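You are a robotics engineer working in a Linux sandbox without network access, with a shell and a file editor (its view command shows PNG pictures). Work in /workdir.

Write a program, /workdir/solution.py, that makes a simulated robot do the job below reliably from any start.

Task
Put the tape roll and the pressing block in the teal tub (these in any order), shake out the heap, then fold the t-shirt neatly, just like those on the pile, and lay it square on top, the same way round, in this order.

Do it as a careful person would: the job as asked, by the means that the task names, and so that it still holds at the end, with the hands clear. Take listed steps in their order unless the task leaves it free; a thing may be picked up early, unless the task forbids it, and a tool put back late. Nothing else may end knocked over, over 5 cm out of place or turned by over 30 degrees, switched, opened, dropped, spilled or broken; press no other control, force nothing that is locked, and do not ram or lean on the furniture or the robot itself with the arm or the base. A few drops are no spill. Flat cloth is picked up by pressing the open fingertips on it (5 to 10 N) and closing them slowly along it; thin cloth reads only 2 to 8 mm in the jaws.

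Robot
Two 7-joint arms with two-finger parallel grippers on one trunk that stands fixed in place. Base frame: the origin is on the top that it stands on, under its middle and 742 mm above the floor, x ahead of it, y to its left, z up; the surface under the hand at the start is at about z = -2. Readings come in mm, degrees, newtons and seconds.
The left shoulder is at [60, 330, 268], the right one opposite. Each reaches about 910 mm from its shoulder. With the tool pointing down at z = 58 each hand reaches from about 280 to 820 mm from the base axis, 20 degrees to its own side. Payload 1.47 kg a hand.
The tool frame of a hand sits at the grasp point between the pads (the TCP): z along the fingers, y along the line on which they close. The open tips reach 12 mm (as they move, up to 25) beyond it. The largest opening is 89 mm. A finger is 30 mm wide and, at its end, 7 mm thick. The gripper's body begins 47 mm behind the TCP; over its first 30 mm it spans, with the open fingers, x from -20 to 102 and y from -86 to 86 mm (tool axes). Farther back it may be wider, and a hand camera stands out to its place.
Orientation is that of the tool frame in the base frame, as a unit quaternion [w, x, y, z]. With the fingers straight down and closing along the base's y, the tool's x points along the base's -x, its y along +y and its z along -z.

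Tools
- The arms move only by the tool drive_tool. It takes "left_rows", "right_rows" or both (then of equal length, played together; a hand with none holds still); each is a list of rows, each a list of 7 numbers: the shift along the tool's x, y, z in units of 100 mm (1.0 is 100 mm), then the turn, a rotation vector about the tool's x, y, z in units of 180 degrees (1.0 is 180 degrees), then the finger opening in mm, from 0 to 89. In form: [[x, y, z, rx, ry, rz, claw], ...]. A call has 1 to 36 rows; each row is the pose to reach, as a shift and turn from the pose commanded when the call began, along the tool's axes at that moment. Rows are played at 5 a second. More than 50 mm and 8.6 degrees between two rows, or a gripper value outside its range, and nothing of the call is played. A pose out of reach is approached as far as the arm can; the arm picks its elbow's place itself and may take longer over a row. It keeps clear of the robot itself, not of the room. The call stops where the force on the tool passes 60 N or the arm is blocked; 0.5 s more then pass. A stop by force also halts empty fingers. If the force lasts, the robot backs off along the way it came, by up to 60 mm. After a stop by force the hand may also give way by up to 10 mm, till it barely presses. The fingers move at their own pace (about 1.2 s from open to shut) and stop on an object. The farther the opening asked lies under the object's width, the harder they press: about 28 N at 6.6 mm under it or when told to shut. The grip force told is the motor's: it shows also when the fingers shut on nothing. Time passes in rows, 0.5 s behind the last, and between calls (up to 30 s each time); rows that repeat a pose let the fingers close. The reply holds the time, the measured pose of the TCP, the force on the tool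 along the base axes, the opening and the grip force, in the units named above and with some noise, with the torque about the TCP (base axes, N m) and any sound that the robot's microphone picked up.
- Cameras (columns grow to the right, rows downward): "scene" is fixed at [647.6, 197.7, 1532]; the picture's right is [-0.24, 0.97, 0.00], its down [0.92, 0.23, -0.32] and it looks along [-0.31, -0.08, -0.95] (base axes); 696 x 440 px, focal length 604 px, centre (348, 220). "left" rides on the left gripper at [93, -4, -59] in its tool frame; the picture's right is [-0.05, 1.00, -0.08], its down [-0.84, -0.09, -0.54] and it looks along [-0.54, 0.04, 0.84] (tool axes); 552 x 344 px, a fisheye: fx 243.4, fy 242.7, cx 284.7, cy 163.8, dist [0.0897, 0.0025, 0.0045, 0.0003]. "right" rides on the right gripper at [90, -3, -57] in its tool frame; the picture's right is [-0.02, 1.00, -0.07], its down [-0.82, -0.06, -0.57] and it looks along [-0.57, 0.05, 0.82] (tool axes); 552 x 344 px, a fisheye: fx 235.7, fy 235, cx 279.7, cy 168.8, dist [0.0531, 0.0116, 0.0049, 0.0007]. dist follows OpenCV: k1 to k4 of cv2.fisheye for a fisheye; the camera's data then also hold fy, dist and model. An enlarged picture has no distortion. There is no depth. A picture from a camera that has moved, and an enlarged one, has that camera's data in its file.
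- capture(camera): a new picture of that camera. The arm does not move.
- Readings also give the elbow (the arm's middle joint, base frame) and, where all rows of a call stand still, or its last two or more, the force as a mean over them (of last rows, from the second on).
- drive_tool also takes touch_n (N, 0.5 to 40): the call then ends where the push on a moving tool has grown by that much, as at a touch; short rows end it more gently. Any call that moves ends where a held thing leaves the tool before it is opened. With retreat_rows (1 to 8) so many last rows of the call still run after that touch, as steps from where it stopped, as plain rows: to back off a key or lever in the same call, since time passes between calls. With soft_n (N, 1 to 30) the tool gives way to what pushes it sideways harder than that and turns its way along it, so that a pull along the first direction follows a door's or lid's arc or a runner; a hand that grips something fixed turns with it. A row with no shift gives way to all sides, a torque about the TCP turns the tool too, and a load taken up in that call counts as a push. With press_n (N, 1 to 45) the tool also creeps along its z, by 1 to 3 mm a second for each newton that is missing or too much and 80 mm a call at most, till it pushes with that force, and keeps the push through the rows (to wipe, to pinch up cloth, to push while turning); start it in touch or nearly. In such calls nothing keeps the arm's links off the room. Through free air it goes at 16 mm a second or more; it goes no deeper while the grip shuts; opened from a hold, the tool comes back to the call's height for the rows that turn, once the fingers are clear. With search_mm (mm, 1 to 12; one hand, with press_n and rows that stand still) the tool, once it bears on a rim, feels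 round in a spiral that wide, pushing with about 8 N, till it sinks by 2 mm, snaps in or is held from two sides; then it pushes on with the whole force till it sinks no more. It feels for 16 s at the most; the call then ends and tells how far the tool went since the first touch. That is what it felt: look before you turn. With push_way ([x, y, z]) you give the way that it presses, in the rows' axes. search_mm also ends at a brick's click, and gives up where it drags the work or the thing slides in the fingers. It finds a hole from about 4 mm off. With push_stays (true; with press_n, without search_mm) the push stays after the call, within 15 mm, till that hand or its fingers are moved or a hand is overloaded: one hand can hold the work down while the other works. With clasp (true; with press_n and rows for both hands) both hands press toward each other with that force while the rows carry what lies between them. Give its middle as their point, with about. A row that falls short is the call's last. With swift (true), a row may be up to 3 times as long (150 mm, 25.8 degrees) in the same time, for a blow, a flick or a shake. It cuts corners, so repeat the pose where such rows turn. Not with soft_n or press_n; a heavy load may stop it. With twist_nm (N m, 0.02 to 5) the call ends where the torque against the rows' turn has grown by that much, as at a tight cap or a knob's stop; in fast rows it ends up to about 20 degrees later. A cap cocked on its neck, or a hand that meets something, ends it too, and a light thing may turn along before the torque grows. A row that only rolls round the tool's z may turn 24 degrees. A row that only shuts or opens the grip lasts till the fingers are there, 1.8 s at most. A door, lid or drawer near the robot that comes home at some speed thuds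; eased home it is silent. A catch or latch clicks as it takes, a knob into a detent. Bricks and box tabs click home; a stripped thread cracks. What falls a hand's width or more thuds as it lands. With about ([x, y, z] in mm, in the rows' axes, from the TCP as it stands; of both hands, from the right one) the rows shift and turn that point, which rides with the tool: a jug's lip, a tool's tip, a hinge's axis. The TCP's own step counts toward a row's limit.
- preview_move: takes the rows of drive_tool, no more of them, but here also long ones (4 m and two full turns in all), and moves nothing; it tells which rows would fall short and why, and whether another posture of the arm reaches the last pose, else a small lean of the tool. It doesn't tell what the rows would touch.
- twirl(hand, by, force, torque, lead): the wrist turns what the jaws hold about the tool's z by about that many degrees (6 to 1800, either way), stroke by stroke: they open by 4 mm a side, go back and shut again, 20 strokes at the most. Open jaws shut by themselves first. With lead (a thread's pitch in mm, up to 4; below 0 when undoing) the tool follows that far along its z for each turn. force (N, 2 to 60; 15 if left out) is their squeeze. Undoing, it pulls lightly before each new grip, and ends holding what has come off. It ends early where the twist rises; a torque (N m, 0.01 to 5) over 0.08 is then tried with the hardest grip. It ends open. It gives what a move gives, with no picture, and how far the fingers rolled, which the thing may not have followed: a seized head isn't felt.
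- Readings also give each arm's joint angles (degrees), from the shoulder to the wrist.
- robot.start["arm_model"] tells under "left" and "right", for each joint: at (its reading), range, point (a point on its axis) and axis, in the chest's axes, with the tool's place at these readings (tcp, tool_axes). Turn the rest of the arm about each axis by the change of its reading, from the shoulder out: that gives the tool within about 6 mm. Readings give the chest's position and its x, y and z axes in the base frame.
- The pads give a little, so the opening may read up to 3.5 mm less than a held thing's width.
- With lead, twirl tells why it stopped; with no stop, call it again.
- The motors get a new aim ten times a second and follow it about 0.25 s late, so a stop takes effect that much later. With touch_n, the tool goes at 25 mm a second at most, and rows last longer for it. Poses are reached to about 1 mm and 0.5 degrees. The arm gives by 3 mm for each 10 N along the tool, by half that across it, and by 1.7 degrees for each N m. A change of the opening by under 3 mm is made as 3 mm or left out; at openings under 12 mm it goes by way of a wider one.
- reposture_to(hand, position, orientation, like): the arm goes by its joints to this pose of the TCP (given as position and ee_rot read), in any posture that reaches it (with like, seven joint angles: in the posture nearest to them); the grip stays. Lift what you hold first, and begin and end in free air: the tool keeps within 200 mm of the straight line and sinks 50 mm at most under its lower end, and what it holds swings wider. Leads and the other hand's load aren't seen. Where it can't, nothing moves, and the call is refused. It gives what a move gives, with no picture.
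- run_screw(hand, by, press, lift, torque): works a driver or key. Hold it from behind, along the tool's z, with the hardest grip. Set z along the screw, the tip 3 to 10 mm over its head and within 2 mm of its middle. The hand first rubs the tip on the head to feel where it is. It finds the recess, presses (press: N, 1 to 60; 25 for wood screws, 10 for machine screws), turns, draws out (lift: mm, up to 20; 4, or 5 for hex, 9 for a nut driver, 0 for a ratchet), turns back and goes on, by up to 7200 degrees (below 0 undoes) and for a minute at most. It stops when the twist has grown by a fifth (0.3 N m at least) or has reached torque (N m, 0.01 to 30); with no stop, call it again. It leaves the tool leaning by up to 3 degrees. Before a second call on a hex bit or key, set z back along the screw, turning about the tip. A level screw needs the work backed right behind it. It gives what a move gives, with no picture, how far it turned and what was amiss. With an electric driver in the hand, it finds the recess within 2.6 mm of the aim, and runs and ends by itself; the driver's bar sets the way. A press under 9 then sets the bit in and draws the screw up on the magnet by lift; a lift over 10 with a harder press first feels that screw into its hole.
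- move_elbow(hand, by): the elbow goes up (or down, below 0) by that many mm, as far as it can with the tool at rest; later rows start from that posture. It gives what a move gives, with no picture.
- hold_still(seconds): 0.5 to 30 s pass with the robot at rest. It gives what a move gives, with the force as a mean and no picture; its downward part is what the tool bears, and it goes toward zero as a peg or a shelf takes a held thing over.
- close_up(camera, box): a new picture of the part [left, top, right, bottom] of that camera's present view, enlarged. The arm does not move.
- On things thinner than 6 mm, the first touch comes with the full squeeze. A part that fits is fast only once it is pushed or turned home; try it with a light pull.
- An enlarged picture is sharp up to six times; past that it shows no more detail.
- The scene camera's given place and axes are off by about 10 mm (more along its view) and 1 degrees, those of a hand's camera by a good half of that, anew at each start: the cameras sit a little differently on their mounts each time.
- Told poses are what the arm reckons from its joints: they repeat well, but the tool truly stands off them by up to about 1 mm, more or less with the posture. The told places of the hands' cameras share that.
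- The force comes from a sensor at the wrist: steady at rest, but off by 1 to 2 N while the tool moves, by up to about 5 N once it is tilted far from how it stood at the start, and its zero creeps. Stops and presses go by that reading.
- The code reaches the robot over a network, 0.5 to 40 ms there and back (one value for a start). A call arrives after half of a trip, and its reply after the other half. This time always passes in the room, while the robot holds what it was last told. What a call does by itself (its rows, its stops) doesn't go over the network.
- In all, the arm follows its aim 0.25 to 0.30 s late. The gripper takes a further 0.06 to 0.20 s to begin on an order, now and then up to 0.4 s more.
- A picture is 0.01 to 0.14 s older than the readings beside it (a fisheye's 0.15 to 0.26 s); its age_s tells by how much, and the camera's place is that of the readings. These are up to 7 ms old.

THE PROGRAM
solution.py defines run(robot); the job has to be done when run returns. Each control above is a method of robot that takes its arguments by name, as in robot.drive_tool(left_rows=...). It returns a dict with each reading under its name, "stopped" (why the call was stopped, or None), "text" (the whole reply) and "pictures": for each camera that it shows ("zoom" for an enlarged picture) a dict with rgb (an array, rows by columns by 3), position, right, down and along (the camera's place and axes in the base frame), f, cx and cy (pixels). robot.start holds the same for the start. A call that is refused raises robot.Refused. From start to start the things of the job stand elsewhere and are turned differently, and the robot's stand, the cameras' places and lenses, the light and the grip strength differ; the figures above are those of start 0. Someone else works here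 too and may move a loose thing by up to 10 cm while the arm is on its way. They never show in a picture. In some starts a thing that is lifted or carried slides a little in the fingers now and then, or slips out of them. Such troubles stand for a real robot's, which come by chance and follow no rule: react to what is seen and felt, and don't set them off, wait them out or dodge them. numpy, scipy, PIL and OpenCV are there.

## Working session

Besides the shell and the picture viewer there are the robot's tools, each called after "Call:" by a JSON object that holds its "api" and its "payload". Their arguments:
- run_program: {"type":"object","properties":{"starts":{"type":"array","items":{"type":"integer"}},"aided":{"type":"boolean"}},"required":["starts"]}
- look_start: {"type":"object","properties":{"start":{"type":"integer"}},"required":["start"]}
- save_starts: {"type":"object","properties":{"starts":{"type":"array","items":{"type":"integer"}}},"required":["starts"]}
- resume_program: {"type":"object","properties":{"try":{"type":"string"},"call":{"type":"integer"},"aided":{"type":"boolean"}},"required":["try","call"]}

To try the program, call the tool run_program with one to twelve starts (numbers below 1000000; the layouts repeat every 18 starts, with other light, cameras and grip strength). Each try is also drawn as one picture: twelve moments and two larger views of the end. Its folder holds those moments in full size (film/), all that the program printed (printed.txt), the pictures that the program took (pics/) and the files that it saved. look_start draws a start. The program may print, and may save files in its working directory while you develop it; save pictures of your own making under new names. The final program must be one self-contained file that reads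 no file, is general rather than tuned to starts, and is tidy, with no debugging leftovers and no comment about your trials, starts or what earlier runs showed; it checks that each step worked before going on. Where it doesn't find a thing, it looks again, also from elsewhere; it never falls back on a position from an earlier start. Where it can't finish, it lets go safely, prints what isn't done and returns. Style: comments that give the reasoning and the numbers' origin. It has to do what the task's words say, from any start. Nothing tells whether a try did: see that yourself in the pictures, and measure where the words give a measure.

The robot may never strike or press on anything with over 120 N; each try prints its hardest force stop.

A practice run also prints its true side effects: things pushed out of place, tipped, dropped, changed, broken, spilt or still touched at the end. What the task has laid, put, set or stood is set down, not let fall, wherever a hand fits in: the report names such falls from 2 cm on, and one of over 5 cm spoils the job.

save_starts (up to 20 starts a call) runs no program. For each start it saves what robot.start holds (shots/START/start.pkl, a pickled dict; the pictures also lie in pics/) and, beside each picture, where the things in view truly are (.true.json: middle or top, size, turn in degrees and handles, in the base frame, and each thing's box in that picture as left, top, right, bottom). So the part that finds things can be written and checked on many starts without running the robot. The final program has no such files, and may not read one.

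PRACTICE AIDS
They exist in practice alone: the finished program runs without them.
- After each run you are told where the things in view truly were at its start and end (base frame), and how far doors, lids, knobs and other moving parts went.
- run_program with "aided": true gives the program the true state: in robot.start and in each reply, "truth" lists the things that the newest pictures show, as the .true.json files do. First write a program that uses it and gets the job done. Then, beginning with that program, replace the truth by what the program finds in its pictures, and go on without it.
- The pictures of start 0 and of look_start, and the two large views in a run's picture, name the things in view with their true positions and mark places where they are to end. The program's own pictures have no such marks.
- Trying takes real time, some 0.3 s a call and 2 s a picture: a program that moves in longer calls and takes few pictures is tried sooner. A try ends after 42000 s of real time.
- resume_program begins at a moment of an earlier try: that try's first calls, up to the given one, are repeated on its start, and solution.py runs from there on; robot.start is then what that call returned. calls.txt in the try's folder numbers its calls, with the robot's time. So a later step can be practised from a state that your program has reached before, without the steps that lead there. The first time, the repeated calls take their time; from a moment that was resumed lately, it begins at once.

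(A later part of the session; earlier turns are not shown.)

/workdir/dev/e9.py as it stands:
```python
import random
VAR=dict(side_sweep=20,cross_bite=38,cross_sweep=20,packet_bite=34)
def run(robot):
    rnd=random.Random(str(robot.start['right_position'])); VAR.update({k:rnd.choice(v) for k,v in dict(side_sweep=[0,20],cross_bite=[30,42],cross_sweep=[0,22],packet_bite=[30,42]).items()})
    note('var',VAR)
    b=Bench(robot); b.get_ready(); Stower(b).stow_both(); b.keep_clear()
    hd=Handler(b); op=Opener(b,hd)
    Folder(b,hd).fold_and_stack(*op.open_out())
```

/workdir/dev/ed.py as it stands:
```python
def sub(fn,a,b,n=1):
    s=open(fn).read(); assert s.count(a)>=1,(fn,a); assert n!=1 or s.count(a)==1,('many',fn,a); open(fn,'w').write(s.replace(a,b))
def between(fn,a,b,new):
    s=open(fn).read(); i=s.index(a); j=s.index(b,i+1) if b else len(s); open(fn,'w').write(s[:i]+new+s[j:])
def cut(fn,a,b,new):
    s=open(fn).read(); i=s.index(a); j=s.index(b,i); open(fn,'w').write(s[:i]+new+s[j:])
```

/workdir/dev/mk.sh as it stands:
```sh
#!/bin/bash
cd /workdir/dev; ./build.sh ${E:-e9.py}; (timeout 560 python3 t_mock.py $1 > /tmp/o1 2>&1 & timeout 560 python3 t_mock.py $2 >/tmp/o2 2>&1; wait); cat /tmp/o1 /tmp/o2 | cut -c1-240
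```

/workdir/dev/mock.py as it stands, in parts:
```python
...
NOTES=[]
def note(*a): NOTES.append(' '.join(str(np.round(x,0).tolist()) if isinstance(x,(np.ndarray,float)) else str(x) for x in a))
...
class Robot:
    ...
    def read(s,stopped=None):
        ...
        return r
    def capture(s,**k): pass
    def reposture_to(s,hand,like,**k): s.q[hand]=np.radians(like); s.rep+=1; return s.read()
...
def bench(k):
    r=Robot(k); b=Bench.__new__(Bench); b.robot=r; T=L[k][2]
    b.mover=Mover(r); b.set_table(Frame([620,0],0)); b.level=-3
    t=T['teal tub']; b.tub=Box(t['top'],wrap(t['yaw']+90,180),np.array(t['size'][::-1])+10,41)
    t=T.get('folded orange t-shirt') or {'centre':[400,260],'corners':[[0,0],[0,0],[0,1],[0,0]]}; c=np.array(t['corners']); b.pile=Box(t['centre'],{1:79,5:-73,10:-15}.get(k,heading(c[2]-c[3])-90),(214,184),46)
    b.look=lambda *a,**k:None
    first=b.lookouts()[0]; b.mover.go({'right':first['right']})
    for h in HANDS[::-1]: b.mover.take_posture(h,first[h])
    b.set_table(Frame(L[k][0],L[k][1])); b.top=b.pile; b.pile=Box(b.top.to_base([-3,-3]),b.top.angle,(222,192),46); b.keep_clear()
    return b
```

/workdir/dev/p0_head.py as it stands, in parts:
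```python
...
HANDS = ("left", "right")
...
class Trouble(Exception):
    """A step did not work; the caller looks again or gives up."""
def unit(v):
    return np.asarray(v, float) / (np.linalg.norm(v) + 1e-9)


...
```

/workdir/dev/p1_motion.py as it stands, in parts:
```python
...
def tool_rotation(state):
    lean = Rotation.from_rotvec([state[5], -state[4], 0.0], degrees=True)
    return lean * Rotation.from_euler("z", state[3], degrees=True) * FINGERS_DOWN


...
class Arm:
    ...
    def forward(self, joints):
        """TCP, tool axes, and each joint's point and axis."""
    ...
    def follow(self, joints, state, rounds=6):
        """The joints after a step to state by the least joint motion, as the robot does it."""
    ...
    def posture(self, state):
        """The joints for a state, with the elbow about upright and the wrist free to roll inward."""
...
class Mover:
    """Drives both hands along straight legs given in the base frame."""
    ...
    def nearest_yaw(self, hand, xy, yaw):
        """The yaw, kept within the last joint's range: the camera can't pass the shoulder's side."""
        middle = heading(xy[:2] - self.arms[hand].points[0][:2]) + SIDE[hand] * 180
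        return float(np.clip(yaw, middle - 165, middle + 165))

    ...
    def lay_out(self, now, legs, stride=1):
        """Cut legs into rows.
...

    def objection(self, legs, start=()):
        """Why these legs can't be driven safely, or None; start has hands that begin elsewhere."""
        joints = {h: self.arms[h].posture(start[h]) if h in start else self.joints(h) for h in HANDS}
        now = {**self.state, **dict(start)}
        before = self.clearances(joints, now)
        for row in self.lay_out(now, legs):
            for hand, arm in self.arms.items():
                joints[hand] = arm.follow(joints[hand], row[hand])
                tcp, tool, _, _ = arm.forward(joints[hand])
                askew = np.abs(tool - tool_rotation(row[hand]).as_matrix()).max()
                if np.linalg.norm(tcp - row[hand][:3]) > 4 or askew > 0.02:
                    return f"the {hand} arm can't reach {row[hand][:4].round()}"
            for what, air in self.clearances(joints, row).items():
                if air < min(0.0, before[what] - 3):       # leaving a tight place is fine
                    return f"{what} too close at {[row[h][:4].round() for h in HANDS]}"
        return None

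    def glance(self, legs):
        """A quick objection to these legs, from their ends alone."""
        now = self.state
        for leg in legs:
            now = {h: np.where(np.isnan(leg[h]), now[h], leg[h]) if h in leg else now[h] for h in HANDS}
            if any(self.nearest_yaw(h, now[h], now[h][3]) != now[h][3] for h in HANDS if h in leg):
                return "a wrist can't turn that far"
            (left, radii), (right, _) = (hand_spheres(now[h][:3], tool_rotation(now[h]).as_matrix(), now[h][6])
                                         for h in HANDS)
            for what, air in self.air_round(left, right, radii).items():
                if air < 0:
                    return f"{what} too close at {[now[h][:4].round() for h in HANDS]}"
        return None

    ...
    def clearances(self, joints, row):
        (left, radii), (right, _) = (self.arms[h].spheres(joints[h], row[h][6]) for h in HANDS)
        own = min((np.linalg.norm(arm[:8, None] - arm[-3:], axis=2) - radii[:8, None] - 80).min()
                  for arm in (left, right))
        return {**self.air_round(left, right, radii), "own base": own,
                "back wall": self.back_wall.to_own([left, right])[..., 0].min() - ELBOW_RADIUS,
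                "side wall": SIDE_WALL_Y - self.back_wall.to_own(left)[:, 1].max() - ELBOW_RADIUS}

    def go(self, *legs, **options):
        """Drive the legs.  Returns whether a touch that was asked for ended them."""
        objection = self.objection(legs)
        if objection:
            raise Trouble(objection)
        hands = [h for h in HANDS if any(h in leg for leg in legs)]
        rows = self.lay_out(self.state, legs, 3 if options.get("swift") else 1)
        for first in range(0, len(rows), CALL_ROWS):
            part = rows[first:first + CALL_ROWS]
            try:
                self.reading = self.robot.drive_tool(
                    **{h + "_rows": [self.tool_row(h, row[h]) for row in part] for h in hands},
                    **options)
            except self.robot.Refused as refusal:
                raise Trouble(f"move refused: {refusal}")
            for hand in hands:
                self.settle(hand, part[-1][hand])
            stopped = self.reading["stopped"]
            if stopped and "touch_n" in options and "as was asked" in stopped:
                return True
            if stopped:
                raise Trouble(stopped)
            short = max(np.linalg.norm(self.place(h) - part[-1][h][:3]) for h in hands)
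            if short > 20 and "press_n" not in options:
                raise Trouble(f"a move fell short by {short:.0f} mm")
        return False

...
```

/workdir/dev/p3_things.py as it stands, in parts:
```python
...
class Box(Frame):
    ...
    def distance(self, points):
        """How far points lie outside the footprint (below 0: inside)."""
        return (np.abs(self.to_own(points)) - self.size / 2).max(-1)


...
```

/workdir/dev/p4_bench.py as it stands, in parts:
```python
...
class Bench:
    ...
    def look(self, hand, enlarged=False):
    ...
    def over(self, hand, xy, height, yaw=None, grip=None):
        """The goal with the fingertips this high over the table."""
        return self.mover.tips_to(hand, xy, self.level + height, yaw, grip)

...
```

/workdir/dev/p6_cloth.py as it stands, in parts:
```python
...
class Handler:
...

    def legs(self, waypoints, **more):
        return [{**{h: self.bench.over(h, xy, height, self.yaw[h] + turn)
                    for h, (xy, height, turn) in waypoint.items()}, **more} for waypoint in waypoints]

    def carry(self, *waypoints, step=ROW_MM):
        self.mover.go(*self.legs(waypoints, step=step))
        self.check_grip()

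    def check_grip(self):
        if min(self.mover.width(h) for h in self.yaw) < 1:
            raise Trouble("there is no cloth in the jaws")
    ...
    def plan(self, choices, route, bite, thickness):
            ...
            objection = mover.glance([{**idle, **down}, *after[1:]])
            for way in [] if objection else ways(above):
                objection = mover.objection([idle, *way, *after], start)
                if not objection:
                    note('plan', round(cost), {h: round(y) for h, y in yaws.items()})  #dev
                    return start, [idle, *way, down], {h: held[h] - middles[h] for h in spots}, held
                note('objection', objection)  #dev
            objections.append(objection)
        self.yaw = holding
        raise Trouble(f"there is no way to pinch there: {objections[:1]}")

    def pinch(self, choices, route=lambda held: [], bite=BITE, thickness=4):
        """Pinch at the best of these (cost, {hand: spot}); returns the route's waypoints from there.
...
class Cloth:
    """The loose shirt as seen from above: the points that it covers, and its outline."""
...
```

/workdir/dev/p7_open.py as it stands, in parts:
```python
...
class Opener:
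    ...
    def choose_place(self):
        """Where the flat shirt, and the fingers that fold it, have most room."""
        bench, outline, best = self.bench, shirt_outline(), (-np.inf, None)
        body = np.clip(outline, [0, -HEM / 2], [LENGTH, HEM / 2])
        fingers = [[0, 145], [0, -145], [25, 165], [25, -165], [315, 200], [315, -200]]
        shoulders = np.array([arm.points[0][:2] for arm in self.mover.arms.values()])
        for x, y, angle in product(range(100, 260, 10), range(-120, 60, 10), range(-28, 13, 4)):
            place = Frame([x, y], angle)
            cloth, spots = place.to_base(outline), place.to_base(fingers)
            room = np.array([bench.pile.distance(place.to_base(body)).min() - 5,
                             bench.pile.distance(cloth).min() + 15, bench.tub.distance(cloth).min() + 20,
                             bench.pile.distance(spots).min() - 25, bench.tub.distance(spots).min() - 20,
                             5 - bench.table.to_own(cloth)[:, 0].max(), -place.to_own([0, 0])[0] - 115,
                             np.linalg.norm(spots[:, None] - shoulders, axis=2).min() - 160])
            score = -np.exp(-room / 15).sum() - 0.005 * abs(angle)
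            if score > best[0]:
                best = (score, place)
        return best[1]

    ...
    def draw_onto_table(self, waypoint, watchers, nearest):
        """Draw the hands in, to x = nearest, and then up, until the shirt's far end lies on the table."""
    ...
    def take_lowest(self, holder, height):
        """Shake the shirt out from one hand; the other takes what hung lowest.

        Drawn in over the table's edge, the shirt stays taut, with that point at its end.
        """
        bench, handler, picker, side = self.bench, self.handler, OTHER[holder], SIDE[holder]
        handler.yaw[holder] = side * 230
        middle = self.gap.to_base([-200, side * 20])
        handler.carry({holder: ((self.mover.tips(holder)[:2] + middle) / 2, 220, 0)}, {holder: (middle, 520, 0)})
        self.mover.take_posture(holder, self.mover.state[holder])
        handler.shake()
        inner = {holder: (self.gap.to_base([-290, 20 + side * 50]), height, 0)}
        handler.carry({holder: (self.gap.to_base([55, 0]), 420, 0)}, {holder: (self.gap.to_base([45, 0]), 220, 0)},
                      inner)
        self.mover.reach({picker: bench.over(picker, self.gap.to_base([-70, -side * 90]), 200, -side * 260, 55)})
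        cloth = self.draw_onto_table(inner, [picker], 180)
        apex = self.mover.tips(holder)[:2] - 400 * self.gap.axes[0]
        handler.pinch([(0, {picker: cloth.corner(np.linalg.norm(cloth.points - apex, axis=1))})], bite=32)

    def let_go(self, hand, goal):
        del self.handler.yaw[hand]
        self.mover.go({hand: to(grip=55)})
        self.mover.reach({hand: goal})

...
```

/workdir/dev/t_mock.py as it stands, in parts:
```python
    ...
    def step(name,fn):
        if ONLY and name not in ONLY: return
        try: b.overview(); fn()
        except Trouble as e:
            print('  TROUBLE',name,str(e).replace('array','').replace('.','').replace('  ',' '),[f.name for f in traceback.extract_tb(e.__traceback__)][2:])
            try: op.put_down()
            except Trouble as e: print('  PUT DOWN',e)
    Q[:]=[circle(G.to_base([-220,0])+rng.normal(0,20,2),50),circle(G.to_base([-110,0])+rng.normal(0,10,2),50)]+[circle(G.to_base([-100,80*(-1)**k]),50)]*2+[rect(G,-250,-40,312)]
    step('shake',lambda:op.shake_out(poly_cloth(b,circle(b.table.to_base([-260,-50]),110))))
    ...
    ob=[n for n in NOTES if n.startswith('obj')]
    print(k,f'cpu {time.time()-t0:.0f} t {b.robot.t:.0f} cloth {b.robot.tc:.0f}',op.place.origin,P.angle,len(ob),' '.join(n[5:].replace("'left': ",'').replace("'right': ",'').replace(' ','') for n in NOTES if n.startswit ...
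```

```bash
cd /workdir/dev; python3 - <<'E'
from ed import *
cut('p1_motion.py','    def objection(self','    def glance','''    def objection(self, legs, start=(), drifting=False):
        """Why these legs can't be driven safely, or None; start has hands that begin elsewhere.

        Unless they are left drifting, the elbows are taken to stand upright as each leg begins.
        """
        now = {**self.state, **dict(start)}
        joints = {h: self.arms[h].posture(start[h]) if h in start else self.joints(h) for h in HANDS}
        before = self.clearances(joints, now)
        for leg in legs:
            moving = [h for h in HANDS if h in leg]
            if not drifting:
                joints.update({h: self.arms[h].posture(now[h]) for h in moving})
            for now in self.lay_out(now, [leg]):
                for hand in moving:
                    joints[hand] = self.arms[hand].follow(joints[hand], now[hand])
                    tcp, tool, _, _ = self.arms[hand].forward(joints[hand])
                    askew = np.abs(tool - tool_rotation(now[hand]).as_matrix()).max()
                    if np.linalg.norm(tcp - now[hand][:3]) > 4 or askew > 0.02:
                        return f"the {hand} arm can't reach {now[hand][:4].round()}"
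                for what, air in self.clearances(joints, now).items():
                    if air < min(0.0, before[what] - 3):       # leaving a tight place is fine
                        return f"{what} too close at {[now[h][:4].round() for h in HANDS]}"
        return None

''')
sub('p1_motion.py','                if air < 0:','                if air < 2:')
cut('p1_motion.py','        objection = self.objection(legs)\n        if objection:\n            raise Trouble(objection)\n        hands','        hands = [h for h in HANDS if any','''        if not self.objection(legs, drifting=True):
            return self.drive(legs, **options)
        objection = self.objection(legs)
        if objection:
            raise Trouble(objection)
        for leg in legs:
            if self.objection([leg], drifting=True):
                for hand in set(leg) & set(HANDS):
                    self.raise_elbow(hand)
            if self.drive([leg], **options):
                return True
        return False

    def raise_elbow(self, hand):
        arm = self.arms[hand]
        upright, now = (arm.forward(joints)[2][3] for joints in (arm.posture(self.state[hand]), self.joints(hand)))
        if np.linalg.norm(upright - now) > 15:
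            try:
                self.reading = self.robot.move_elbow(hand=hand, by=max(upright[2] - now[2], 10.0))
                note('plan elbow', hand, now, upright, self.reading.get(hand + '_elbow'))  #dev
            except self.robot.Refused as refusal:
                raise Trouble(f"the elbow can't be raised: {refusal}")

    def drive(self, legs, **options):
''')
cut('p6_cloth.py','    def legs(self','    def carry','''    def legs(self, waypoints, **more):
        legs = [dict(more) for _ in waypoints]
        for leg, waypoint in zip(legs, waypoints):
            for hand, (xy, height, turn) in waypoint.items():
                goal = leg[hand] = self.bench.over(hand, xy, height, self.yaw[hand] + turn)
                # At the end of the wrist's range, the cloth takes a slight twist.
                goal[3] += np.clip(self.mover.nearest_yaw(hand, goal, goal[3]) - goal[3], -25, 25)
        return legs

''')
sub('p1_motion.py','self.nearest_yaw(h, now[h], now[h][3]) != now[h][3] for','abs(self.nearest_yaw(h, now[h], now[h][3]) - now[h][3]) > 1 for')
sub('p6_cloth.py','''        self.yaw = holding
        raise''','''        self.yaw = holding
        note('NOWAY', *{o.split(' at ')[0]: o for o in objections[::-1]}.values())  #dev
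        raise''')
cut('p7_open.py','        cloth = self.draw_onto_table(inner','        handler.pinch([(0, {picker','''        self.draw_onto_table(inner, [picker], 180)
        # As the holder comes down, the cloth lets it make room for the other hand.
        tips = self.mover.tips(holder)
        slack = 0.6 * (tips[2] - bench.level - 40)
        refuge = np.array([170, side * 110]) - tips[:2]
        handler.carry({holder: (tips[:2] + unit(refuge) * min(slack, np.linalg.norm(refuge)), 40, 0)})
        cloth, apex = Cloth(bench, [bench.look(picker)]), tips[:2] - 400 * self.gap.axes[0]
''')
sub('p7_open.py','[315, 200], [315, -200]]','[315, 190], [315, -190]]')
sub('p7_open.py','[[0, 145], [0, -145], [25, 165], [25, -165],','[[0, 160], [0, -160], [50, 160], [50, -160],')
sub('p7_open.py','''body)).min() - 5,
                             bench.pile.distance(cloth).min() + 15, bench.tub.distance(cloth).min() + 20,''','''body)).min() - 15,
                             bench.pile.distance(cloth).min() / 2 + 20, bench.tub.distance(cloth).min() / 2 + 20,''')
sub('p7_open.py','.min() - 160])','.min() / 2 - 70])')
sub('mock.py','    def capture(','''    def move_elbow(s,hand,by): s.q[hand]=s.arms[hand].posture(s.mover.state[hand]); return s.read()
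    def capture(''')
sub('mock.py','b.mover=Mover(r);','r.mover=b.mover=Mover(r);')
sub('t_mock.py','[-220,0]','[-150,0]')
sub('t_mock.py',"name,str(e).replace","name,(NOTES[-1] if 'NOWAY' in NOTES[-1] else str(e)).replace(' too close at','').replace(', ',',').replace('(','').replace(')','').replace")
sub('t_mock.py',",[f.name for f in traceback.extract_tb(e.__traceback__)][2:]",",*[f.name for f in traceback.extract_tb(e.__traceback__)][3:]")
sub('t_mock.py',"n[5:].replace","n[5:].split(' [')[0].replace")
sub('mk.sh','c1-240','c1-400')
E
./mk.sh "0 2 3 4 6 7 8 9 11 12 13 14" "1 5 10 15 16 17"
```

```text
  TROUBLE over own base [[128,130, 99,258],[ 69,-145, 99,-270]] go_home reach
  PUT DOWN own base too close at [array([128., 130.,  99., 258.]), array([  69., -145.,   99., -270.])]
  TROUBLE again own base [[128,130, 99,258],[ 69,-145, 99,-270]] go_home reach
  PUT DOWN own base too close at [array([128., 130.,  99., 258.]), array([  69., -145.,   99., -270.])]
  TROUBLE sides own base [[128,130, 99,258],[ 69,-145, 99,-270]] go_home reach
  PUT DOWN own base too close at [array([128., 130.,  99., 258.]), array([  69., -145.,   99., -270.])]
  TROUBLE cross own base [[128,130, 99,258],[ 69,-145, 99,-270]] go_home reach
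  PUT DOWN own base too close at [array([128., 130.,  99., 258.]), array([  69., -145.,   99., -270.])]
  TROUBLE stack own base [[128,130, 99,258],[ 69,-145, 99,-270]] go_home reach
  PUT DOWN own base too close at [array([128., 130.,  99., 258.]), array([  69., -145.,   99., -270.])]
0 cpu 2 t 88 cloth 64 [110. -10.] -12.0 0 3{-209} 1{273} 1{-265} 2{268,-272}
  TROUBLE over NOWAY post's foot [[171, 67, 30,242],[ 39,-177, 28, -88]] take_hem pinch plan
  TROUBLE again arms [[311, 14,284, 82],[ 348,-128, 284,-188]] carry go
  TROUBLE sides NOWAY tub [[ 48,-190, 30, 152],[ 273,-404, 30,-208]] a wrist can't turn that far fold_side pinch plan
  TROUBLE cross NOWAY tub [[ 490,-180, 34, 242],[ 426,-300, 34,-298]] arms [[ 490,-180, 34, 242],[ 426,-300, 34,-118]] pinch plan
  TROUBLE stack NOWAY a wrist can't turn that far arms [[236,-44, 42,242],[ 173,-162, 42,-118]] pinch plan
2 cpu 25 t 145 cloth 81 [100. -50.] -28.0 420 2{191} 1{-272} 1{279} 9{273,-87} 462{153,-117} 7{152,-208} share0.0
  TROUBLE over own base [[159,127, 99,254],[ 79,-142, 99,-273]] go_home reach
  PUT DOWN own base too close at [array([159., 127.,  99., 254.]), array([  79., -142.,   99., -273.])]
  TROUBLE again own base [[159,127, 99,254],[ 79,-142, 99,-273]] go_home reach
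  PUT DOWN own base too close at [array([159., 127.,  99., 254.]), array([  79., -142.,   99., -273.])]
  TROUBLE sides own base [[159,127, 99,254],[ 79,-142, 99,-273]] go_home reach
  PUT DOWN own base too close at [array([159., 127.,  99., 254.]), array([  79., -142.,   99., -273.])]
  TROUBLE cross own base [[159,127, 99,254],[ 79,-142, 99,-273]] go_home reach
  PUT DOWN own base too close at [array([159., 127.,  99., 254.]), array([  79., -142.,   99., -273.])]
  TROUBLE stack own base [[159,127, 99,254],[ 79,-142, 99,-273]] go_home reach
  PUT DOWN own base too close at [array([159., 127.,  99., 254.]), array([  79., -142.,   99., -273.])]
3 cpu 3 t 89 cloth 66 [130. -10.] -16.0 0 3{168} 1{-278} 1{261} 2{267,-273}
  TROUBLE over own base [[147,111, 99,266],[ 129,-168, 99,-274]] go_home reach
  PUT DOWN own base too close at [array([147., 111.,  99., 266.]), array([ 129., -168.,   99., -274.])]
  TROUBLE again own base [[147,111, 99,266],[ 129,-168, 99,-274]] go_home reach
  PUT DOWN own base too close at [array([147., 111.,  99., 266.]), array([ 129., -168.,   99., -274.])]
  TROUBLE sides own base [[147,111, 99,266],[ 129,-168, 99,-274]] go_home reach
  PUT DOWN own base too close at [array([147., 111.,  99., 266.]), array([ 129., -168.,   99., -274.])]
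  TROUBLE cross own base [[147,111, 99,266],[ 129,-168, 99,-274]] go_home reach
  PUT DOWN own base too close at [array([147., 111.,  99., 266.]), array([ 129., -168.,   99., -274.])]
  TROUBLE stack own base [[147,111, 99,266],[ 129,-168, 99,-274]] go_home reach
  PUT DOWN own base too close at [array([147., 111.,  99., 266.]), array([ 129., -168.,   99., -274.])]
4 cpu 3 t 88 cloth 64 [130. -30.] -4.0 0 0{-190} 1{276} 1{-265} 2{266,-274} share0.0
6 cpu 4 t 213 cloth 117 [160.  10.] -16.0 0 1{210} 1{-277} 1{275} 2{266,-274} 7{254,-106} 7{176,-184} 7{164,-196} 37{164,-196} 2{254,-286} 12{254,-276}
7 cpu 4 t 208 cloth 115 [120. -30.] 0.0 0 0{231} 1{-275} 1{262} 2{269,-271} share0.0 48{270,-110} 7{179,-181} share0.0 67{180,-180} 7{180,-180} 2{270,-270} 2{270,-270}
8 cpu 4 t 213 cloth 118 [140.  20.] -16.0 0 2{-152} 2{281} 0{-260} 2{274,-266} 7{254,-106} 7{184,-176} 7{164,-196} 37{164,-196} 2{254,-286} 12{254,-276}
9 cpu 4 t 211 cloth 114 [130. -10.] 4.0 0 1{-170} 2{280} 2{-284} 2{274,-266} 48{274,-106} 7{184,-176} 52{-176,184} 37{184,-176} 2{274,-266} 2{274,-266}
  TROUBLE over own base [[138,129, 99,254],[ 59,-143, 99,-267]] go_home reach
  PUT DOWN own base too close at [array([138., 129.,  99., 254.]), array([  59., -143.,   99., -267.])]
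  TROUBLE again own base [[138,129, 99,254],[ 59,-143, 99,-267]] go_home reach
  PUT DOWN own base too close at [array([138., 129.,  99., 254.]), array([  59., -143.,   99., -267.])]
  TROUBLE sides own base [[138,129, 99,254],[ 59,-143, 99,-267]] go_home reach
  PUT DOWN own base too close at [array([138., 129.,  99., 254.]), array([  59., -143.,   99., -267.])]
  TROUBLE cross own base [[138,129, 99,254],[ 59,-143, 99,-267]] go_home reach
  PUT DOWN own base too close at [array([138., 129.,  99., 254.]), array([  59., -143.,   99., -267.])]
  TROUBLE stack own base [[138,129, 99,254],[ 59,-143, 99,-267]] go_home reach
  PUT DOWN own base too close at [array([138., 129.,  99., 254.]), array([  59., -143.,   99., -267.])]
11 cpu 2 t 86 cloth 62 [110. -10.] -16.0 0 0{-252} 1{273} 2{-292} 2{264,-276}
12 cpu 4 t 211 cloth 115 [130. -10.] 0.0 0 2{191} 1{-274} 1{280} 2{273,-267} 19{270,-100} 7{183,-177} 22{-180,180} 37{180,-180} 2{270,-270} 2{270,-270} share0.0
Traceback (most recent call last):
  File "/workdir/dev/t_mock.py", line 30, in <module>
    step('sides',lambda:fo.fold_sides(P,312,176))
    ~~~~^^^^^^^^^^^^^^^^^^^^^^^^^^^^^^^^^^^^^^^^^
  File "/workdir/dev/t_mock.py", line 18, in step
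    try: b.overview(); fn()
         ~~~~~~~~~~^^
  File "solution.py", line 795, in overview
  File "solution.py", line 249, in travel
  File "solution.py", line 241, in go_home
  File "solution.py", line 236, in reach
  File "solution.py", line 370, in go
  File "solution.py", line 390, in drive
  File "/workdir/dev/mock.py", line 29, in drive_tool
    hs=[h for h in HANDS if h+'_rows' in k]; P={h:s.arms[h].forward(s.q[h])[:2] for h in hs}; assert hs
                                                                                                     ^^
AssertionError
  TROUBLE stack NOWAY arms [[245, 38, 42,242],[ 181, -83, 42,-118]] a wrist can't turn that far pinch plan
1 cpu 26 t 190 cloth 106 [150.  10.] -28.0 309 1{209} 1{-279} 1{266} 9{272,-88} 7{242,-118} 58{162,-168} 7{152,-208} 7{152,-208} 3{242,-298}
  TROUBLE stack NOWAY arms [[242, 36, 42,246],[ 186, -90, 42,-114]] a wrist can't turn that far pinch plan
5 cpu 35 t 188 cloth 103 [130.  10.] -24.0 456 0{-207} 1{272} 2{-293} 9{266,-94} 7{246,-114} 18{176,-174} 7{156,-204} 67{156,-204} 2{246,-294}
  TROUBLE flat own base [[146, 97, 54,262],[ 108,-177, 53,-273]] release go
  PUT DOWN own base too close at [array([146.,  97.,  29., 262.]), array([ 108., -177.,   63., -273.])]
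  TROUBLE over own base [[146, 97, 64,262],[ 108,-177, 63,-273]] go_home reach
  PUT DOWN own base too close at [array([146.,  97.,  29., 262.]), array([ 108., -177.,   63., -273.])]
  TROUBLE again own base [[146, 97, 64,262],[ 108,-177, 63,-273]] go_home reach
  PUT DOWN own base too close at [array([146.,  97.,  29., 262.]), array([ 108., -177.,   63., -273.])]
  TROUBLE sides own base [[146, 97, 64,262],[ 108,-177, 63,-273]] go_home reach
  PUT DOWN own base too close at [array([146.,  97.,  29., 262.]), array([ 108., -177.,   63., -273.])]
  TROUBLE cross own base [[146, 97, 64,262],[ 108,-177, 63,-273]] go_home reach
  PUT DOWN own base too close at [array([146.,  97.,  29., 262.]), array([ 108., -177.,   63., -273.])]
  TROUBLE stack own base [[146, 97, 64,262],[ 108,-177, 63,-273]] go_home reach
  PUT DOWN own base too close at [array([146.,  97.,  29., 262.]), array([ 108., -177.,   63., -273.])]
10 cpu 2 t 87 cloth 68 [100. -40.] -8.0 0 0{230} 1{-277} 1{272} 2{264,-276} share0.0
Traceback (most recent call last):
  File "/workdir/dev/t_mock.py", line 30, in <module>
    step('sides',lambda:fo.fold_sides(P,312,176))
    ~~~~^^^^^^^^^^^^^^^^^^^^^^^^^^^^^^^^^^^^^^^^^
  File "/workdir/dev/t_mock.py", line 18, in step
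    try: b.overview(); fn()
         ~~~~~~~~~~^^
  File "solution.py", line 795, in overview
  File "solution.py", line 249, in travel
  File "solution.py", line 241, in go_home
  File "solution.py", line 236, in reach
  File "solution.py", line 370, in go
  File "solution.py", line 390, in drive
  File "/workdir/dev/mock.py", line 29, in drive_tool
    hs=[h for h in HANDS if h+'_rows' in k]; P={h:s.arms[h].forward(s.q[h])[:2] for h in hs}; assert hs
                                                                                                     ^^
AssertionError
```

```bash
cd /workdir/dev; ls; wc -l p*.py e9.py mock.py t_mock.py; cat mk.sh build.sh; cat p0_head.py p1_motion.py
```

```text
build.sh
col.py
devlog.py
e1.py
e2.py
e3.py
e4.py
e5.py
e6.py
e7.py
e8.py
e9.py
ed.py
edge.py
edges.json
geo.py
kin.py
lay.py
layouts.pkl
lib0.py
mk.sh
mock.py
off.py
old
p0_head.py
p1_motion.py
p2_view.py
p3_things.py
p4_bench.py
p5_tub.py
p6_cloth.py
p7_open.py
p8_fold.py
sw.py
t_cal.py
t_edge.py
t_mock.py
t_obj.py
   54 p0_head.py
  374 p1_motion.py
  128 p2_view.py
  192 p3_things.py
  122 p4_bench.py
  146 p5_tub.py
  230 p6_cloth.py
  202 p7_open.py
  123 p8_fold.py
    8 e9.py
   47 mock.py
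   35 t_mock.py
 1661 total
#!/bin/bash
cd /workdir/dev; ./build.sh ${E:-e9.py}; (timeout 560 python3 t_mock.py $1 > /tmp/o1 2>&1 & timeout 560 python3 t_mock.py $2 >/tmp/o2 2>&1; wait); cat /tmp/o1 /tmp/o2 | cut -c1-400
#!/bin/sh
cd /workdir/dev; cat p[0-8]_*.py $1 devlog.py > ../solution.py; python3 -m py_compile ../solution.py
"""Clear the table into the tub, shake out the t-shirt, fold it and stack it."""
from itertools import product

import cv2
import numpy as np
from scipy import ndimage
from scipy.optimize import least_squares, minimize
from scipy.spatial import cKDTree
from scipy.spatial.transform import Rotation

HANDS = ("left", "right")
SIDE = {"left": 1, "right": -1}
OTHER = {"left": "right", "right": "left"}


class Trouble(Exception):
    """A step did not work; the caller looks again or gives up."""


def unit(v):
    return np.asarray(v, float) / (np.linalg.norm(v) + 1e-9)


def heading(v):
    return float(np.degrees(np.arctan2(v[1], v[0])))


def towards(degrees):
    return np.array([np.cos(np.radians(degrees)), np.sin(np.radians(degrees))])


def wrap(degrees, period=360):
    return (degrees + period / 2) % period - period / 2


def at_height(xy, z):
    xy = np.asarray(xy, float)[..., :2]
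    return np.concatenate([xy, np.full(xy.shape[:-1] + (1,), float(z))], -1)


class Frame:
    """A frame in the table's plane: its origin and the heading of its first axis."""

    def __init__(self, origin, angle):
        self.origin, self.angle = np.array(origin[:2], float), float(angle)
        self.axes = np.array([towards(angle), towards(angle + 90)])

    def to_base(self, points):
        return self.origin + np.asarray(points, float) @ self.axes

    def to_own(self, points):
        return (np.asarray(points, float)[..., :2] - self.origin) @ self.axes.T


# ---------------------------------------------------------------- motion
#
# A hand's state is [x, y, z, yaw, lean_x, lean_y, opening].  At yaw 0 the jaws
# close along y and the camera is on the robot's side; the lean is the way that
# the fingers point off the vertical, in degrees.

FINGERS_DOWN = Rotation.from_matrix(np.diag([-1.0, 1.0, -1.0]))
ROW_MM, ROW_DEGREES, CALL_ROWS = 46.0, 7.6, 36    # a little under drive_tool's limits
OPEN = 89.0
TIP = 24.0              # nearly shut fingers end this far beyond the TCP
CLEAR = 75.0            # fingertips this high pass over the tub and the pile
PAUSE = {}              # a leg of one still row, as pictures are up to 0.26 s old
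ELBOW_RADIUS = 95.0     # the elbow's housing round the joint's point, and some air
SIDE_WALL_Y = 640.0     # the table's left end, and the wall on it, is never nearer


def tool_rotation(state):
    lean = Rotation.from_rotvec([state[5], -state[4], 0.0], degrees=True)
    return lean * Rotation.from_euler("z", state[3], degrees=True) * FINGERS_DOWN


def to(xy=None, z=None, yaw=None, lean=None, grip=None):
    """A goal for one hand; what is left out (NaN) stays as it is."""
    goal = np.full(7, np.nan)
    for part, value in ((slice(0, 2), xy), (2, z), (3, yaw), (slice(4, 6), lean), (6, grip)):
        if value is not None:
            goal[part] = value
    return goal


def ways(goals):
    """The orders in which hands can go to their goals, each as a list of legs."""
    in_turn = [{h: goal} for h, goal in goals.items()]
    return [[goals], in_turn, in_turn[::-1]] if len(goals) > 1 else [[goals]]


def hand_spheres(tcp, tool, opening):
    """Centres and radii that cover a hand's fingers, knuckles, body and camera."""
    finger, knuckle = opening / 2 + 3, opening / 4 + 34
    spheres = np.array([[0, finger, 0, 18], [0, -finger, 0, 18], [0, knuckle, -60, 30],
                        [0, -knuckle, -60, 30], [0, 0, -115, 50], [0, 0, -180, 48],
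                        [95, 0, -62, 26], [65, 0, -115, 24]], float)
    return tcp + spheres[:, :3] @ tool.T, spheres[:, 3]


class Arm:
    """One arm's kinematics, to foresee where a path takes the elbow."""

    def __init__(self, model, chest):
        self.zero = np.radians(model["at"])
        self.limits = np.radians(model["range"]) + np.radians([2.0, -2.0])
        self.points = np.array(model["point"]) + chest
        self.axes = np.array([unit(a) for a in model["axis"]])
        self.tcp = np.array(model["tcp"]) + chest
        self.tool = Rotation.from_matrix(np.array(model["tool_axes"]).T).as_matrix()

    def forward(self, joints):
        """TCP, tool axes, and each joint's point and axis."""
        turns = Rotation.from_rotvec(self.axes * (joints - self.zero)[:, None]).as_matrix()
        turn, shift, points, axes = np.eye(3), np.zeros(3), [], []
        for point, axis, own_turn in zip(self.points, self.axes, turns):
            points.append(turn @ point + shift)
            axes.append(turn @ axis)
            turn = turn @ own_turn
            shift = points[-1] - turn @ point
        return turn @ self.tcp + shift, turn @ self.tool, np.array(points), np.array(axes)

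    def follow(self, joints, state, rounds=6):
        """The joints after a step to state by the least joint motion, as the robot does it."""
        goal = tool_rotation(state).as_matrix()
        for _ in range(rounds):
            tcp, tool, points, axes = self.forward(joints)
            jacobian = np.vstack([np.cross(axes, tcp - points).T / 1000, axes.T])
            error = np.r_[(state[:3] - tcp) / 1000, Rotation.from_matrix(goal @ tool.T).as_rotvec()]
            if np.abs(error).max() < 5e-4:
                break
            step = jacobian.T @ np.linalg.solve(jacobian @ jacobian.T + 1e-5 * np.eye(6), error)
            joints = np.clip(joints + step, *self.limits.T)
        return joints

    def posture(self, state):
        """The joints for a state, with the elbow about upright and the wrist free to roll inward."""
        joints = np.radians([55, -10, 0, 115, 0, 75, -125])     # so, over the table's middle at yaw 0
        start = np.r_[self.forward(joints)[0], np.zeros(4)]
        for share in np.linspace(0, 1, 6):
            aim = start + (state - start) * share
            aim[3] = heading(aim[:2] - self.points[0][:2]) - heading(start[:2] - self.points[0][:2])
            joints = self.follow(joints, aim)
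        _, tool, _, axes = self.forward(joints)
        joints[6] -= np.radians(state[3] - aim[3]) * np.sign(axes[6] @ tool[:, 2])
        return joints

    def lean(self, tips, room):
        """The least lean, along the line from the shoulder, that leaves the arm at ease.

        At ease, it is neither folded up nor stretched out, and the elbow goes
        back by room at the most.  The lengths are those of the arm's model.
        """
        upper, fore, hand, offset = 298.0, 351.0, 247.0 + TIP, 76.0
        out, leans = tips - self.points[0], np.radians(np.arange(-35, 46, 0.5))
        ahead = np.linalg.norm(out[:2]) - hand * np.sin(leans) - offset * np.cos(leans)
        above = out[2] + hand * np.cos(leans) - offset * np.sin(leans)
        span = np.hypot(ahead, above)
        bend = np.arccos(np.clip((upper ** 2 + span ** 2 - fore ** 2) / (2 * upper * span), -1, 1))
        back = -upper * np.cos(np.arctan2(above, ahead) + bend)
        strain = np.maximum([170 - span, span - 620, 110 - ahead, back - 160,
                             back * max(unit(out[:2])[0], 0.85) - room], 0).sum(0)
        return unit(out[:2]) * np.degrees(leans[np.argmin(strain + np.abs(leans))])

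    def spheres(self, joints, opening):
        """Centres and radii that cover the hand, then the arm down to its base."""
        tcp, tool, points, _ = self.forward(joints)
        hand, radii = hand_spheres(tcp, tool, opening)
        shoulder, elbow, wrist = points[0], points[3], points[5]
        arm = [points[6], wrist, (2 * wrist + elbow) / 3, (wrist + 2 * elbow) / 3, elbow,
               (elbow + shoulder) / 2, shoulder, shoulder - [0, 0, 100], shoulder - [0, 0, 200]]
        return np.vstack([hand, arm]), np.r_[radii, 55, 80, 70, 70, 80, 70, 85, 85, 85]


class Mover:
    """Drives both hands along straight legs given in the base frame."""

    def __init__(self, robot):
        self.robot, self.reading = robot, robot.start
        self.back_wall = None
        self.obstacles = {}     # name: (footprint, z of its top)
        chest = np.array(robot.start["chest position"])
        self.arms = {h: Arm(robot.start["arm_model"][h], chest) for h in HANDS}
        self.state = {h: np.r_[np.zeros(6), min(self.width(h), OPEN)] for h in HANDS}
        for hand in HANDS:
            self.settle(hand, self.state[hand])

    def width(self, hand):
        return self.reading[hand + "_gripper_width"]

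    def force(self, hand):
        return np.array(self.reading[hand + "_contact_force"])

    def place(self, hand):
        return np.array(self.reading[hand + "_position"], float)

    def turn(self, hand):
        return Rotation.from_quat(np.roll(self.reading[hand + "_ee_rot"], -1))

    def joints(self, hand):
        return np.radians(self.reading[hand + "_joint angles"])

    def tips(self, hand):
        """Where the fingertips have been told to be."""
        return self.state[hand][:3] + tool_rotation(self.state[hand]).apply([0, 0, TIP])

    def lean_at(self, hand, tips):
        arm = self.arms[hand]
        return arm.lean(tips, self.back_wall.to_own(arm.points[0])[0] - ELBOW_RADIUS - 30)

    def tips_to(self, hand, xy, z, yaw=None, grip=None):
        """The goal that brings the fingertips there, leaning no more than the arm needs."""
        lean = self.lean_at(hand, at_height(xy, z))
        tcp = at_height(xy, z) - tool_rotation(np.r_[np.zeros(4), lean]).apply([0, 0, TIP])
        return to(tcp[:2], tcp[2], yaw, lean, grip)

    def nearest_yaw(self, hand, xy, yaw):
        """The yaw, kept within the last joint's range: the camera can't pass the shoulder's side."""
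        middle = heading(xy[:2] - self.arms[hand].points[0][:2]) + SIDE[hand] * 180
        return float(np.clip(yaw, middle - 165, middle + 165))

    def home(self, hand, yaw):
        """A state high up on the hand's own side, where it can turn freely."""
        xy = np.array([self.back_wall.origin[0] + 630, SIDE[hand] * 190])
        return self.tips_to(hand, xy, 230, self.nearest_yaw(hand, xy, yaw), self.state[hand][6])

    def reach(self, goals):
        """Take the hands to their goals: together, in turn, or after a step to their own sides."""
        objections = []
        for outward, up in ((0, 0), (70, 0), (40, 70), (140, 30)):
            detour = {h: self.tips_to(h, self.tips(h) + [0, SIDE[h] * outward, 0], max(self.tips(h)[2] + up, CLEAR))
                      for h in goals if outward or self.tips(h)[2] < CLEAR - 15}
            for way in ways(goals):
                legs = [part for leg in way for part in ({h: detour[h] for h in leg if h in detour}, leg) if part]
                objections.append(self.objection(legs))
                if not objections[-1]:
                    self.go(*legs, PAUSE)
                    return
        raise Trouble(objections[0])

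    def go_home(self, hands):
        self.reach({h: self.home(h, self.state[h][3]) for h in hands})

    def travel(self, goals):
        """Take empty hands anywhere; wide turns are made at home, by the joints."""
        if all(abs(goals[h][3] - self.state[h][3]) < 100 and self.tips(h)[2] > CLEAR - 15 for h in goals) \
                and not self.objection([goals]):
            self.go(goals, PAUSE)
            return
        self.go_home(goals)
        for hand in goals:
            self.take_posture(hand, self.home(hand, goals[hand][3]))
        self.reach(goals)

    def settle(self, hand, wanted):
        """Note the commanded state: the wanted one if it was reached, else the measured one."""
        state = wanted.copy()
        if np.linalg.norm(self.place(hand) - wanted[:3]) > 2.5:
            state[:3] = self.place(hand)
        turn = self.turn(hand)
        if np.degrees((turn * tool_rotation(wanted).inv()).magnitude()) > 1.0:
            fingers = turn.apply([0, 0, 1.0])
            state[4:6] = unit(fingers[:2]) * np.degrees(np.arccos(np.clip(-fingers[2], -1, 1)))
            state[3] -= (tool_rotation(state).inv() * turn).as_rotvec(degrees=True)[2]
        self.state[hand] = state

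    def lay_out(self, now, legs, stride=1):
        """Cut legs into rows.

        A leg maps hands to goals, and may give "step" (mm a row), "rows" (their
        least number) and "ease" (the opening changes along the leg, not at once).
        """
        rows = []
        for leg in legs:
            end = {h: np.where(np.isnan(leg[h]), now[h], leg[h]) if h in leg else now[h]
                   for h in HANDS}
            count, too_long = leg.get("rows", 1), 2.0
            while too_long > 1:
                lines = {h: self.line(h, now[h], end[h], count) for h in HANDS}
                steps = np.diff(list(lines.values()), axis=1)
                too_long = max(
                    np.linalg.norm(steps[..., :3], axis=2).max() / leg.get("step", ROW_MM * stride),
                    np.linalg.norm(steps[..., 3:6], axis=2).max() / (ROW_DEGREES * stride))
                count = max(count + 1, int(count * too_long))
            if not leg.get("ease"):
                for hand in HANDS:
                    lines[hand][:, 6] = end[hand][6]
            rows += [dict(zip(HANDS, row)) for row in zip(lines["left"][1:], lines["right"][1:])]
            now = end
        return rows

    def line(self, hand, start, end, count):
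        """States along a straight line; on a long one the hand leans as each place needs."""
        line = np.linspace(start, end, count + 1)
        if np.linalg.norm(end[:3] - start[:3]) > 110:
            needed = np.array([self.lean_at(hand, state[:3] - [0, 0, TIP]) for state in line])
            line[:, 4:6] += needed - np.linspace(needed[0], needed[-1], count + 1)
        return line

    def objection(self, legs, start=(), drifting=False):
        """Why these legs can't be driven safely, or None; start has hands that begin elsewhere.

        Unless they are left drifting, the elbows are taken to stand upright as each leg begins.
        """
        now = {**self.state, **dict(start)}
        joints = {h: self.arms[h].posture(start[h]) if h in start else self.joints(h) for h in HANDS}
        before = self.clearances(joints, now)
        for leg in legs:
            moving = [h for h in HANDS if h in leg]
            if not drifting:
                joints.update({h: self.arms[h].posture(now[h]) for h in moving})
            for now in self.lay_out(now, [leg]):
                for hand in moving:
                    joints[hand] = self.arms[hand].follow(joints[hand], now[hand])
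                    tcp, tool, _, _ = self.arms[hand].forward(joints[hand])
                    askew = np.abs(tool - tool_rotation(now[hand]).as_matrix()).max()
                    if np.linalg.norm(tcp - now[hand][:3]) > 4 or askew > 0.02:
                        return f"the {hand} arm can't reach {now[hand][:4].round()}"
                for what, air in self.clearances(joints, now).items():
                    if air < min(0.0, before[what] - 3):       # leaving a tight place is fine
                        return f"{what} too close at {[now[h][:4].round() for h in HANDS]}"
        return None

    def glance(self, legs):
        """A quick objection to these legs, from their ends alone."""
        now = self.state
        for leg in legs:
            now = {h: np.where(np.isnan(leg[h]), now[h], leg[h]) if h in leg else now[h] for h in HANDS}
            if any(abs(self.nearest_yaw(h, now[h], now[h][3]) - now[h][3]) > 1 for h in HANDS if h in leg):
                return "a wrist can't turn that far"
            (left, radii), (right, _) = (hand_spheres(now[h][:3], tool_rotation(now[h]).as_matrix(), now[h][6])
                                         for h in HANDS)
            for what, air in self.air_round(left, right, radii).items():
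                if air < 2:
                    return f"{what} too close at {[now[h][:4].round() for h in HANDS]}"
        return None

    def air_round(self, left, right, radii):
        """The room that both arms' spheres leave to each other and to all else."""
        gaps = np.linalg.norm(left[:, None] - right, axis=2) - radii[:, None] - radii
        both, radii = np.vstack([left, right]), np.tile(radii, 2)
        # The post between the shoulders: a round foot, a plate on that and a thin pole.
        off_axis = np.hypot(both[:, 0], both[:, 1])
        things = {"post's foot": (off_axis - 56, 65), "post": (off_axis - 15, np.inf),
                  "post's plate": (np.linalg.norm(np.maximum(np.abs(both[:, :2]) - [74, 29], 0), axis=1), 115),
                  **{name: (box.distance(both), top) for name, (box, top) in self.obstacles.items()}}
        air = {"arms": gaps.min()}
        for name, (outside, top) in things.items():
            air[name] = (np.hypot(np.maximum(outside, 0), np.maximum(both[:, 2] - top, 0)) - radii).min()
        return air

    def clearances(self, joints, row):
        (left, radii), (right, _) = (self.arms[h].spheres(joints[h], row[h][6]) for h in HANDS)
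        own = min((np.linalg.norm(arm[:8, None] - arm[-3:], axis=2) - radii[:8, None] - 80).min()
                  for arm in (left, right))
        return {**self.air_round(left, right, radii), "own base": own,
                "back wall": self.back_wall.to_own([left, right])[..., 0].min() - ELBOW_RADIUS,
                "side wall": SIDE_WALL_Y - self.back_wall.to_own(left)[:, 1].max() - ELBOW_RADIUS}

    def go(self, *legs, **options):
        """Drive the legs.  Returns whether a touch that was asked for ended them."""
        if not self.objection(legs, drifting=True):
            return self.drive(legs, **options)
        objection = self.objection(legs)
        if objection:
            raise Trouble(objection)
        for leg in legs:
            if self.objection([leg], drifting=True):
                for hand in set(leg) & set(HANDS):
                    self.raise_elbow(hand)
            if self.drive([leg], **options):
                return True
        return False

    def raise_elbow(self, hand):
        arm = self.arms[hand]
        upright, now = (arm.forward(joints)[2][3] for joints in (arm.posture(self.state[hand]), self.joints(hand)))
        if np.linalg.norm(upright - now) > 15:
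            try:
                self.reading = self.robot.move_elbow(hand=hand, by=max(upright[2] - now[2], 10.0))
                note('plan elbow', hand, now, upright, self.reading.get(hand + '_elbow'))  #dev
            except self.robot.Refused as refusal:
                raise Trouble(f"the elbow can't be raised: {refusal}")

    def drive(self, legs, **options):
        hands = [h for h in HANDS if any(h in leg for leg in legs)]
        rows = self.lay_out(self.state, legs, 3 if options.get("swift") else 1)
        for first in range(0, len(rows), CALL_ROWS):
            part = rows[first:first + CALL_ROWS]
            try:
                self.reading = self.robot.drive_tool(
                    **{h + "_rows": [self.tool_row(h, row[h]) for row in part] for h in hands},
                    **options)
            except self.robot.Refused as refusal:
                raise Trouble(f"move refused: {refusal}")
            for hand in hands:
                self.settle(hand, part[-1][hand])
            stopped = self.reading["stopped"]
            if stopped and "touch_n" in options and "as was asked" in stopped:
                return True
            if stopped:
                raise Trouble(stopped)
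            short = max(np.linalg.norm(self.place(h) - part[-1][h][:3]) for h in hands)
            if short > 20 and "press_n" not in options:
                raise Trouble(f"a move fell short by {short:.0f} mm")
        return False

    def tool_row(self, hand, state):
        back = tool_rotation(self.state[hand]).inv()
        shift = back.apply(state[:3] - self.state[hand][:3]) / 100
        turn = (back * tool_rotation(state)).as_rotvec() / np.pi
        return [float(v) for v in (*shift, *turn, np.clip(state[6], 0, OPEN))]

    def take_posture(self, hand, state):
        """Go to state by the joints.  Along rows the elbow drifts, and would end up in a wall."""
        joints = self.arms[hand].posture(state)
        try:
            self.reading = self.robot.reposture_to(
                hand=hand, position=state[:3].tolist(), like=np.degrees(joints).tolist(),
                orientation=np.roll(tool_rotation(state).as_quat(), 1).tolist())
        except self.robot.Refused:
            note('posture refused')  #dev
            self.go({hand: state})
            return
        self.settle(hand, np.r_[state[:6], self.state[hand][6]])
        if self.reading["stopped"]:
            raise Trouble(self.reading["stopped"])
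```

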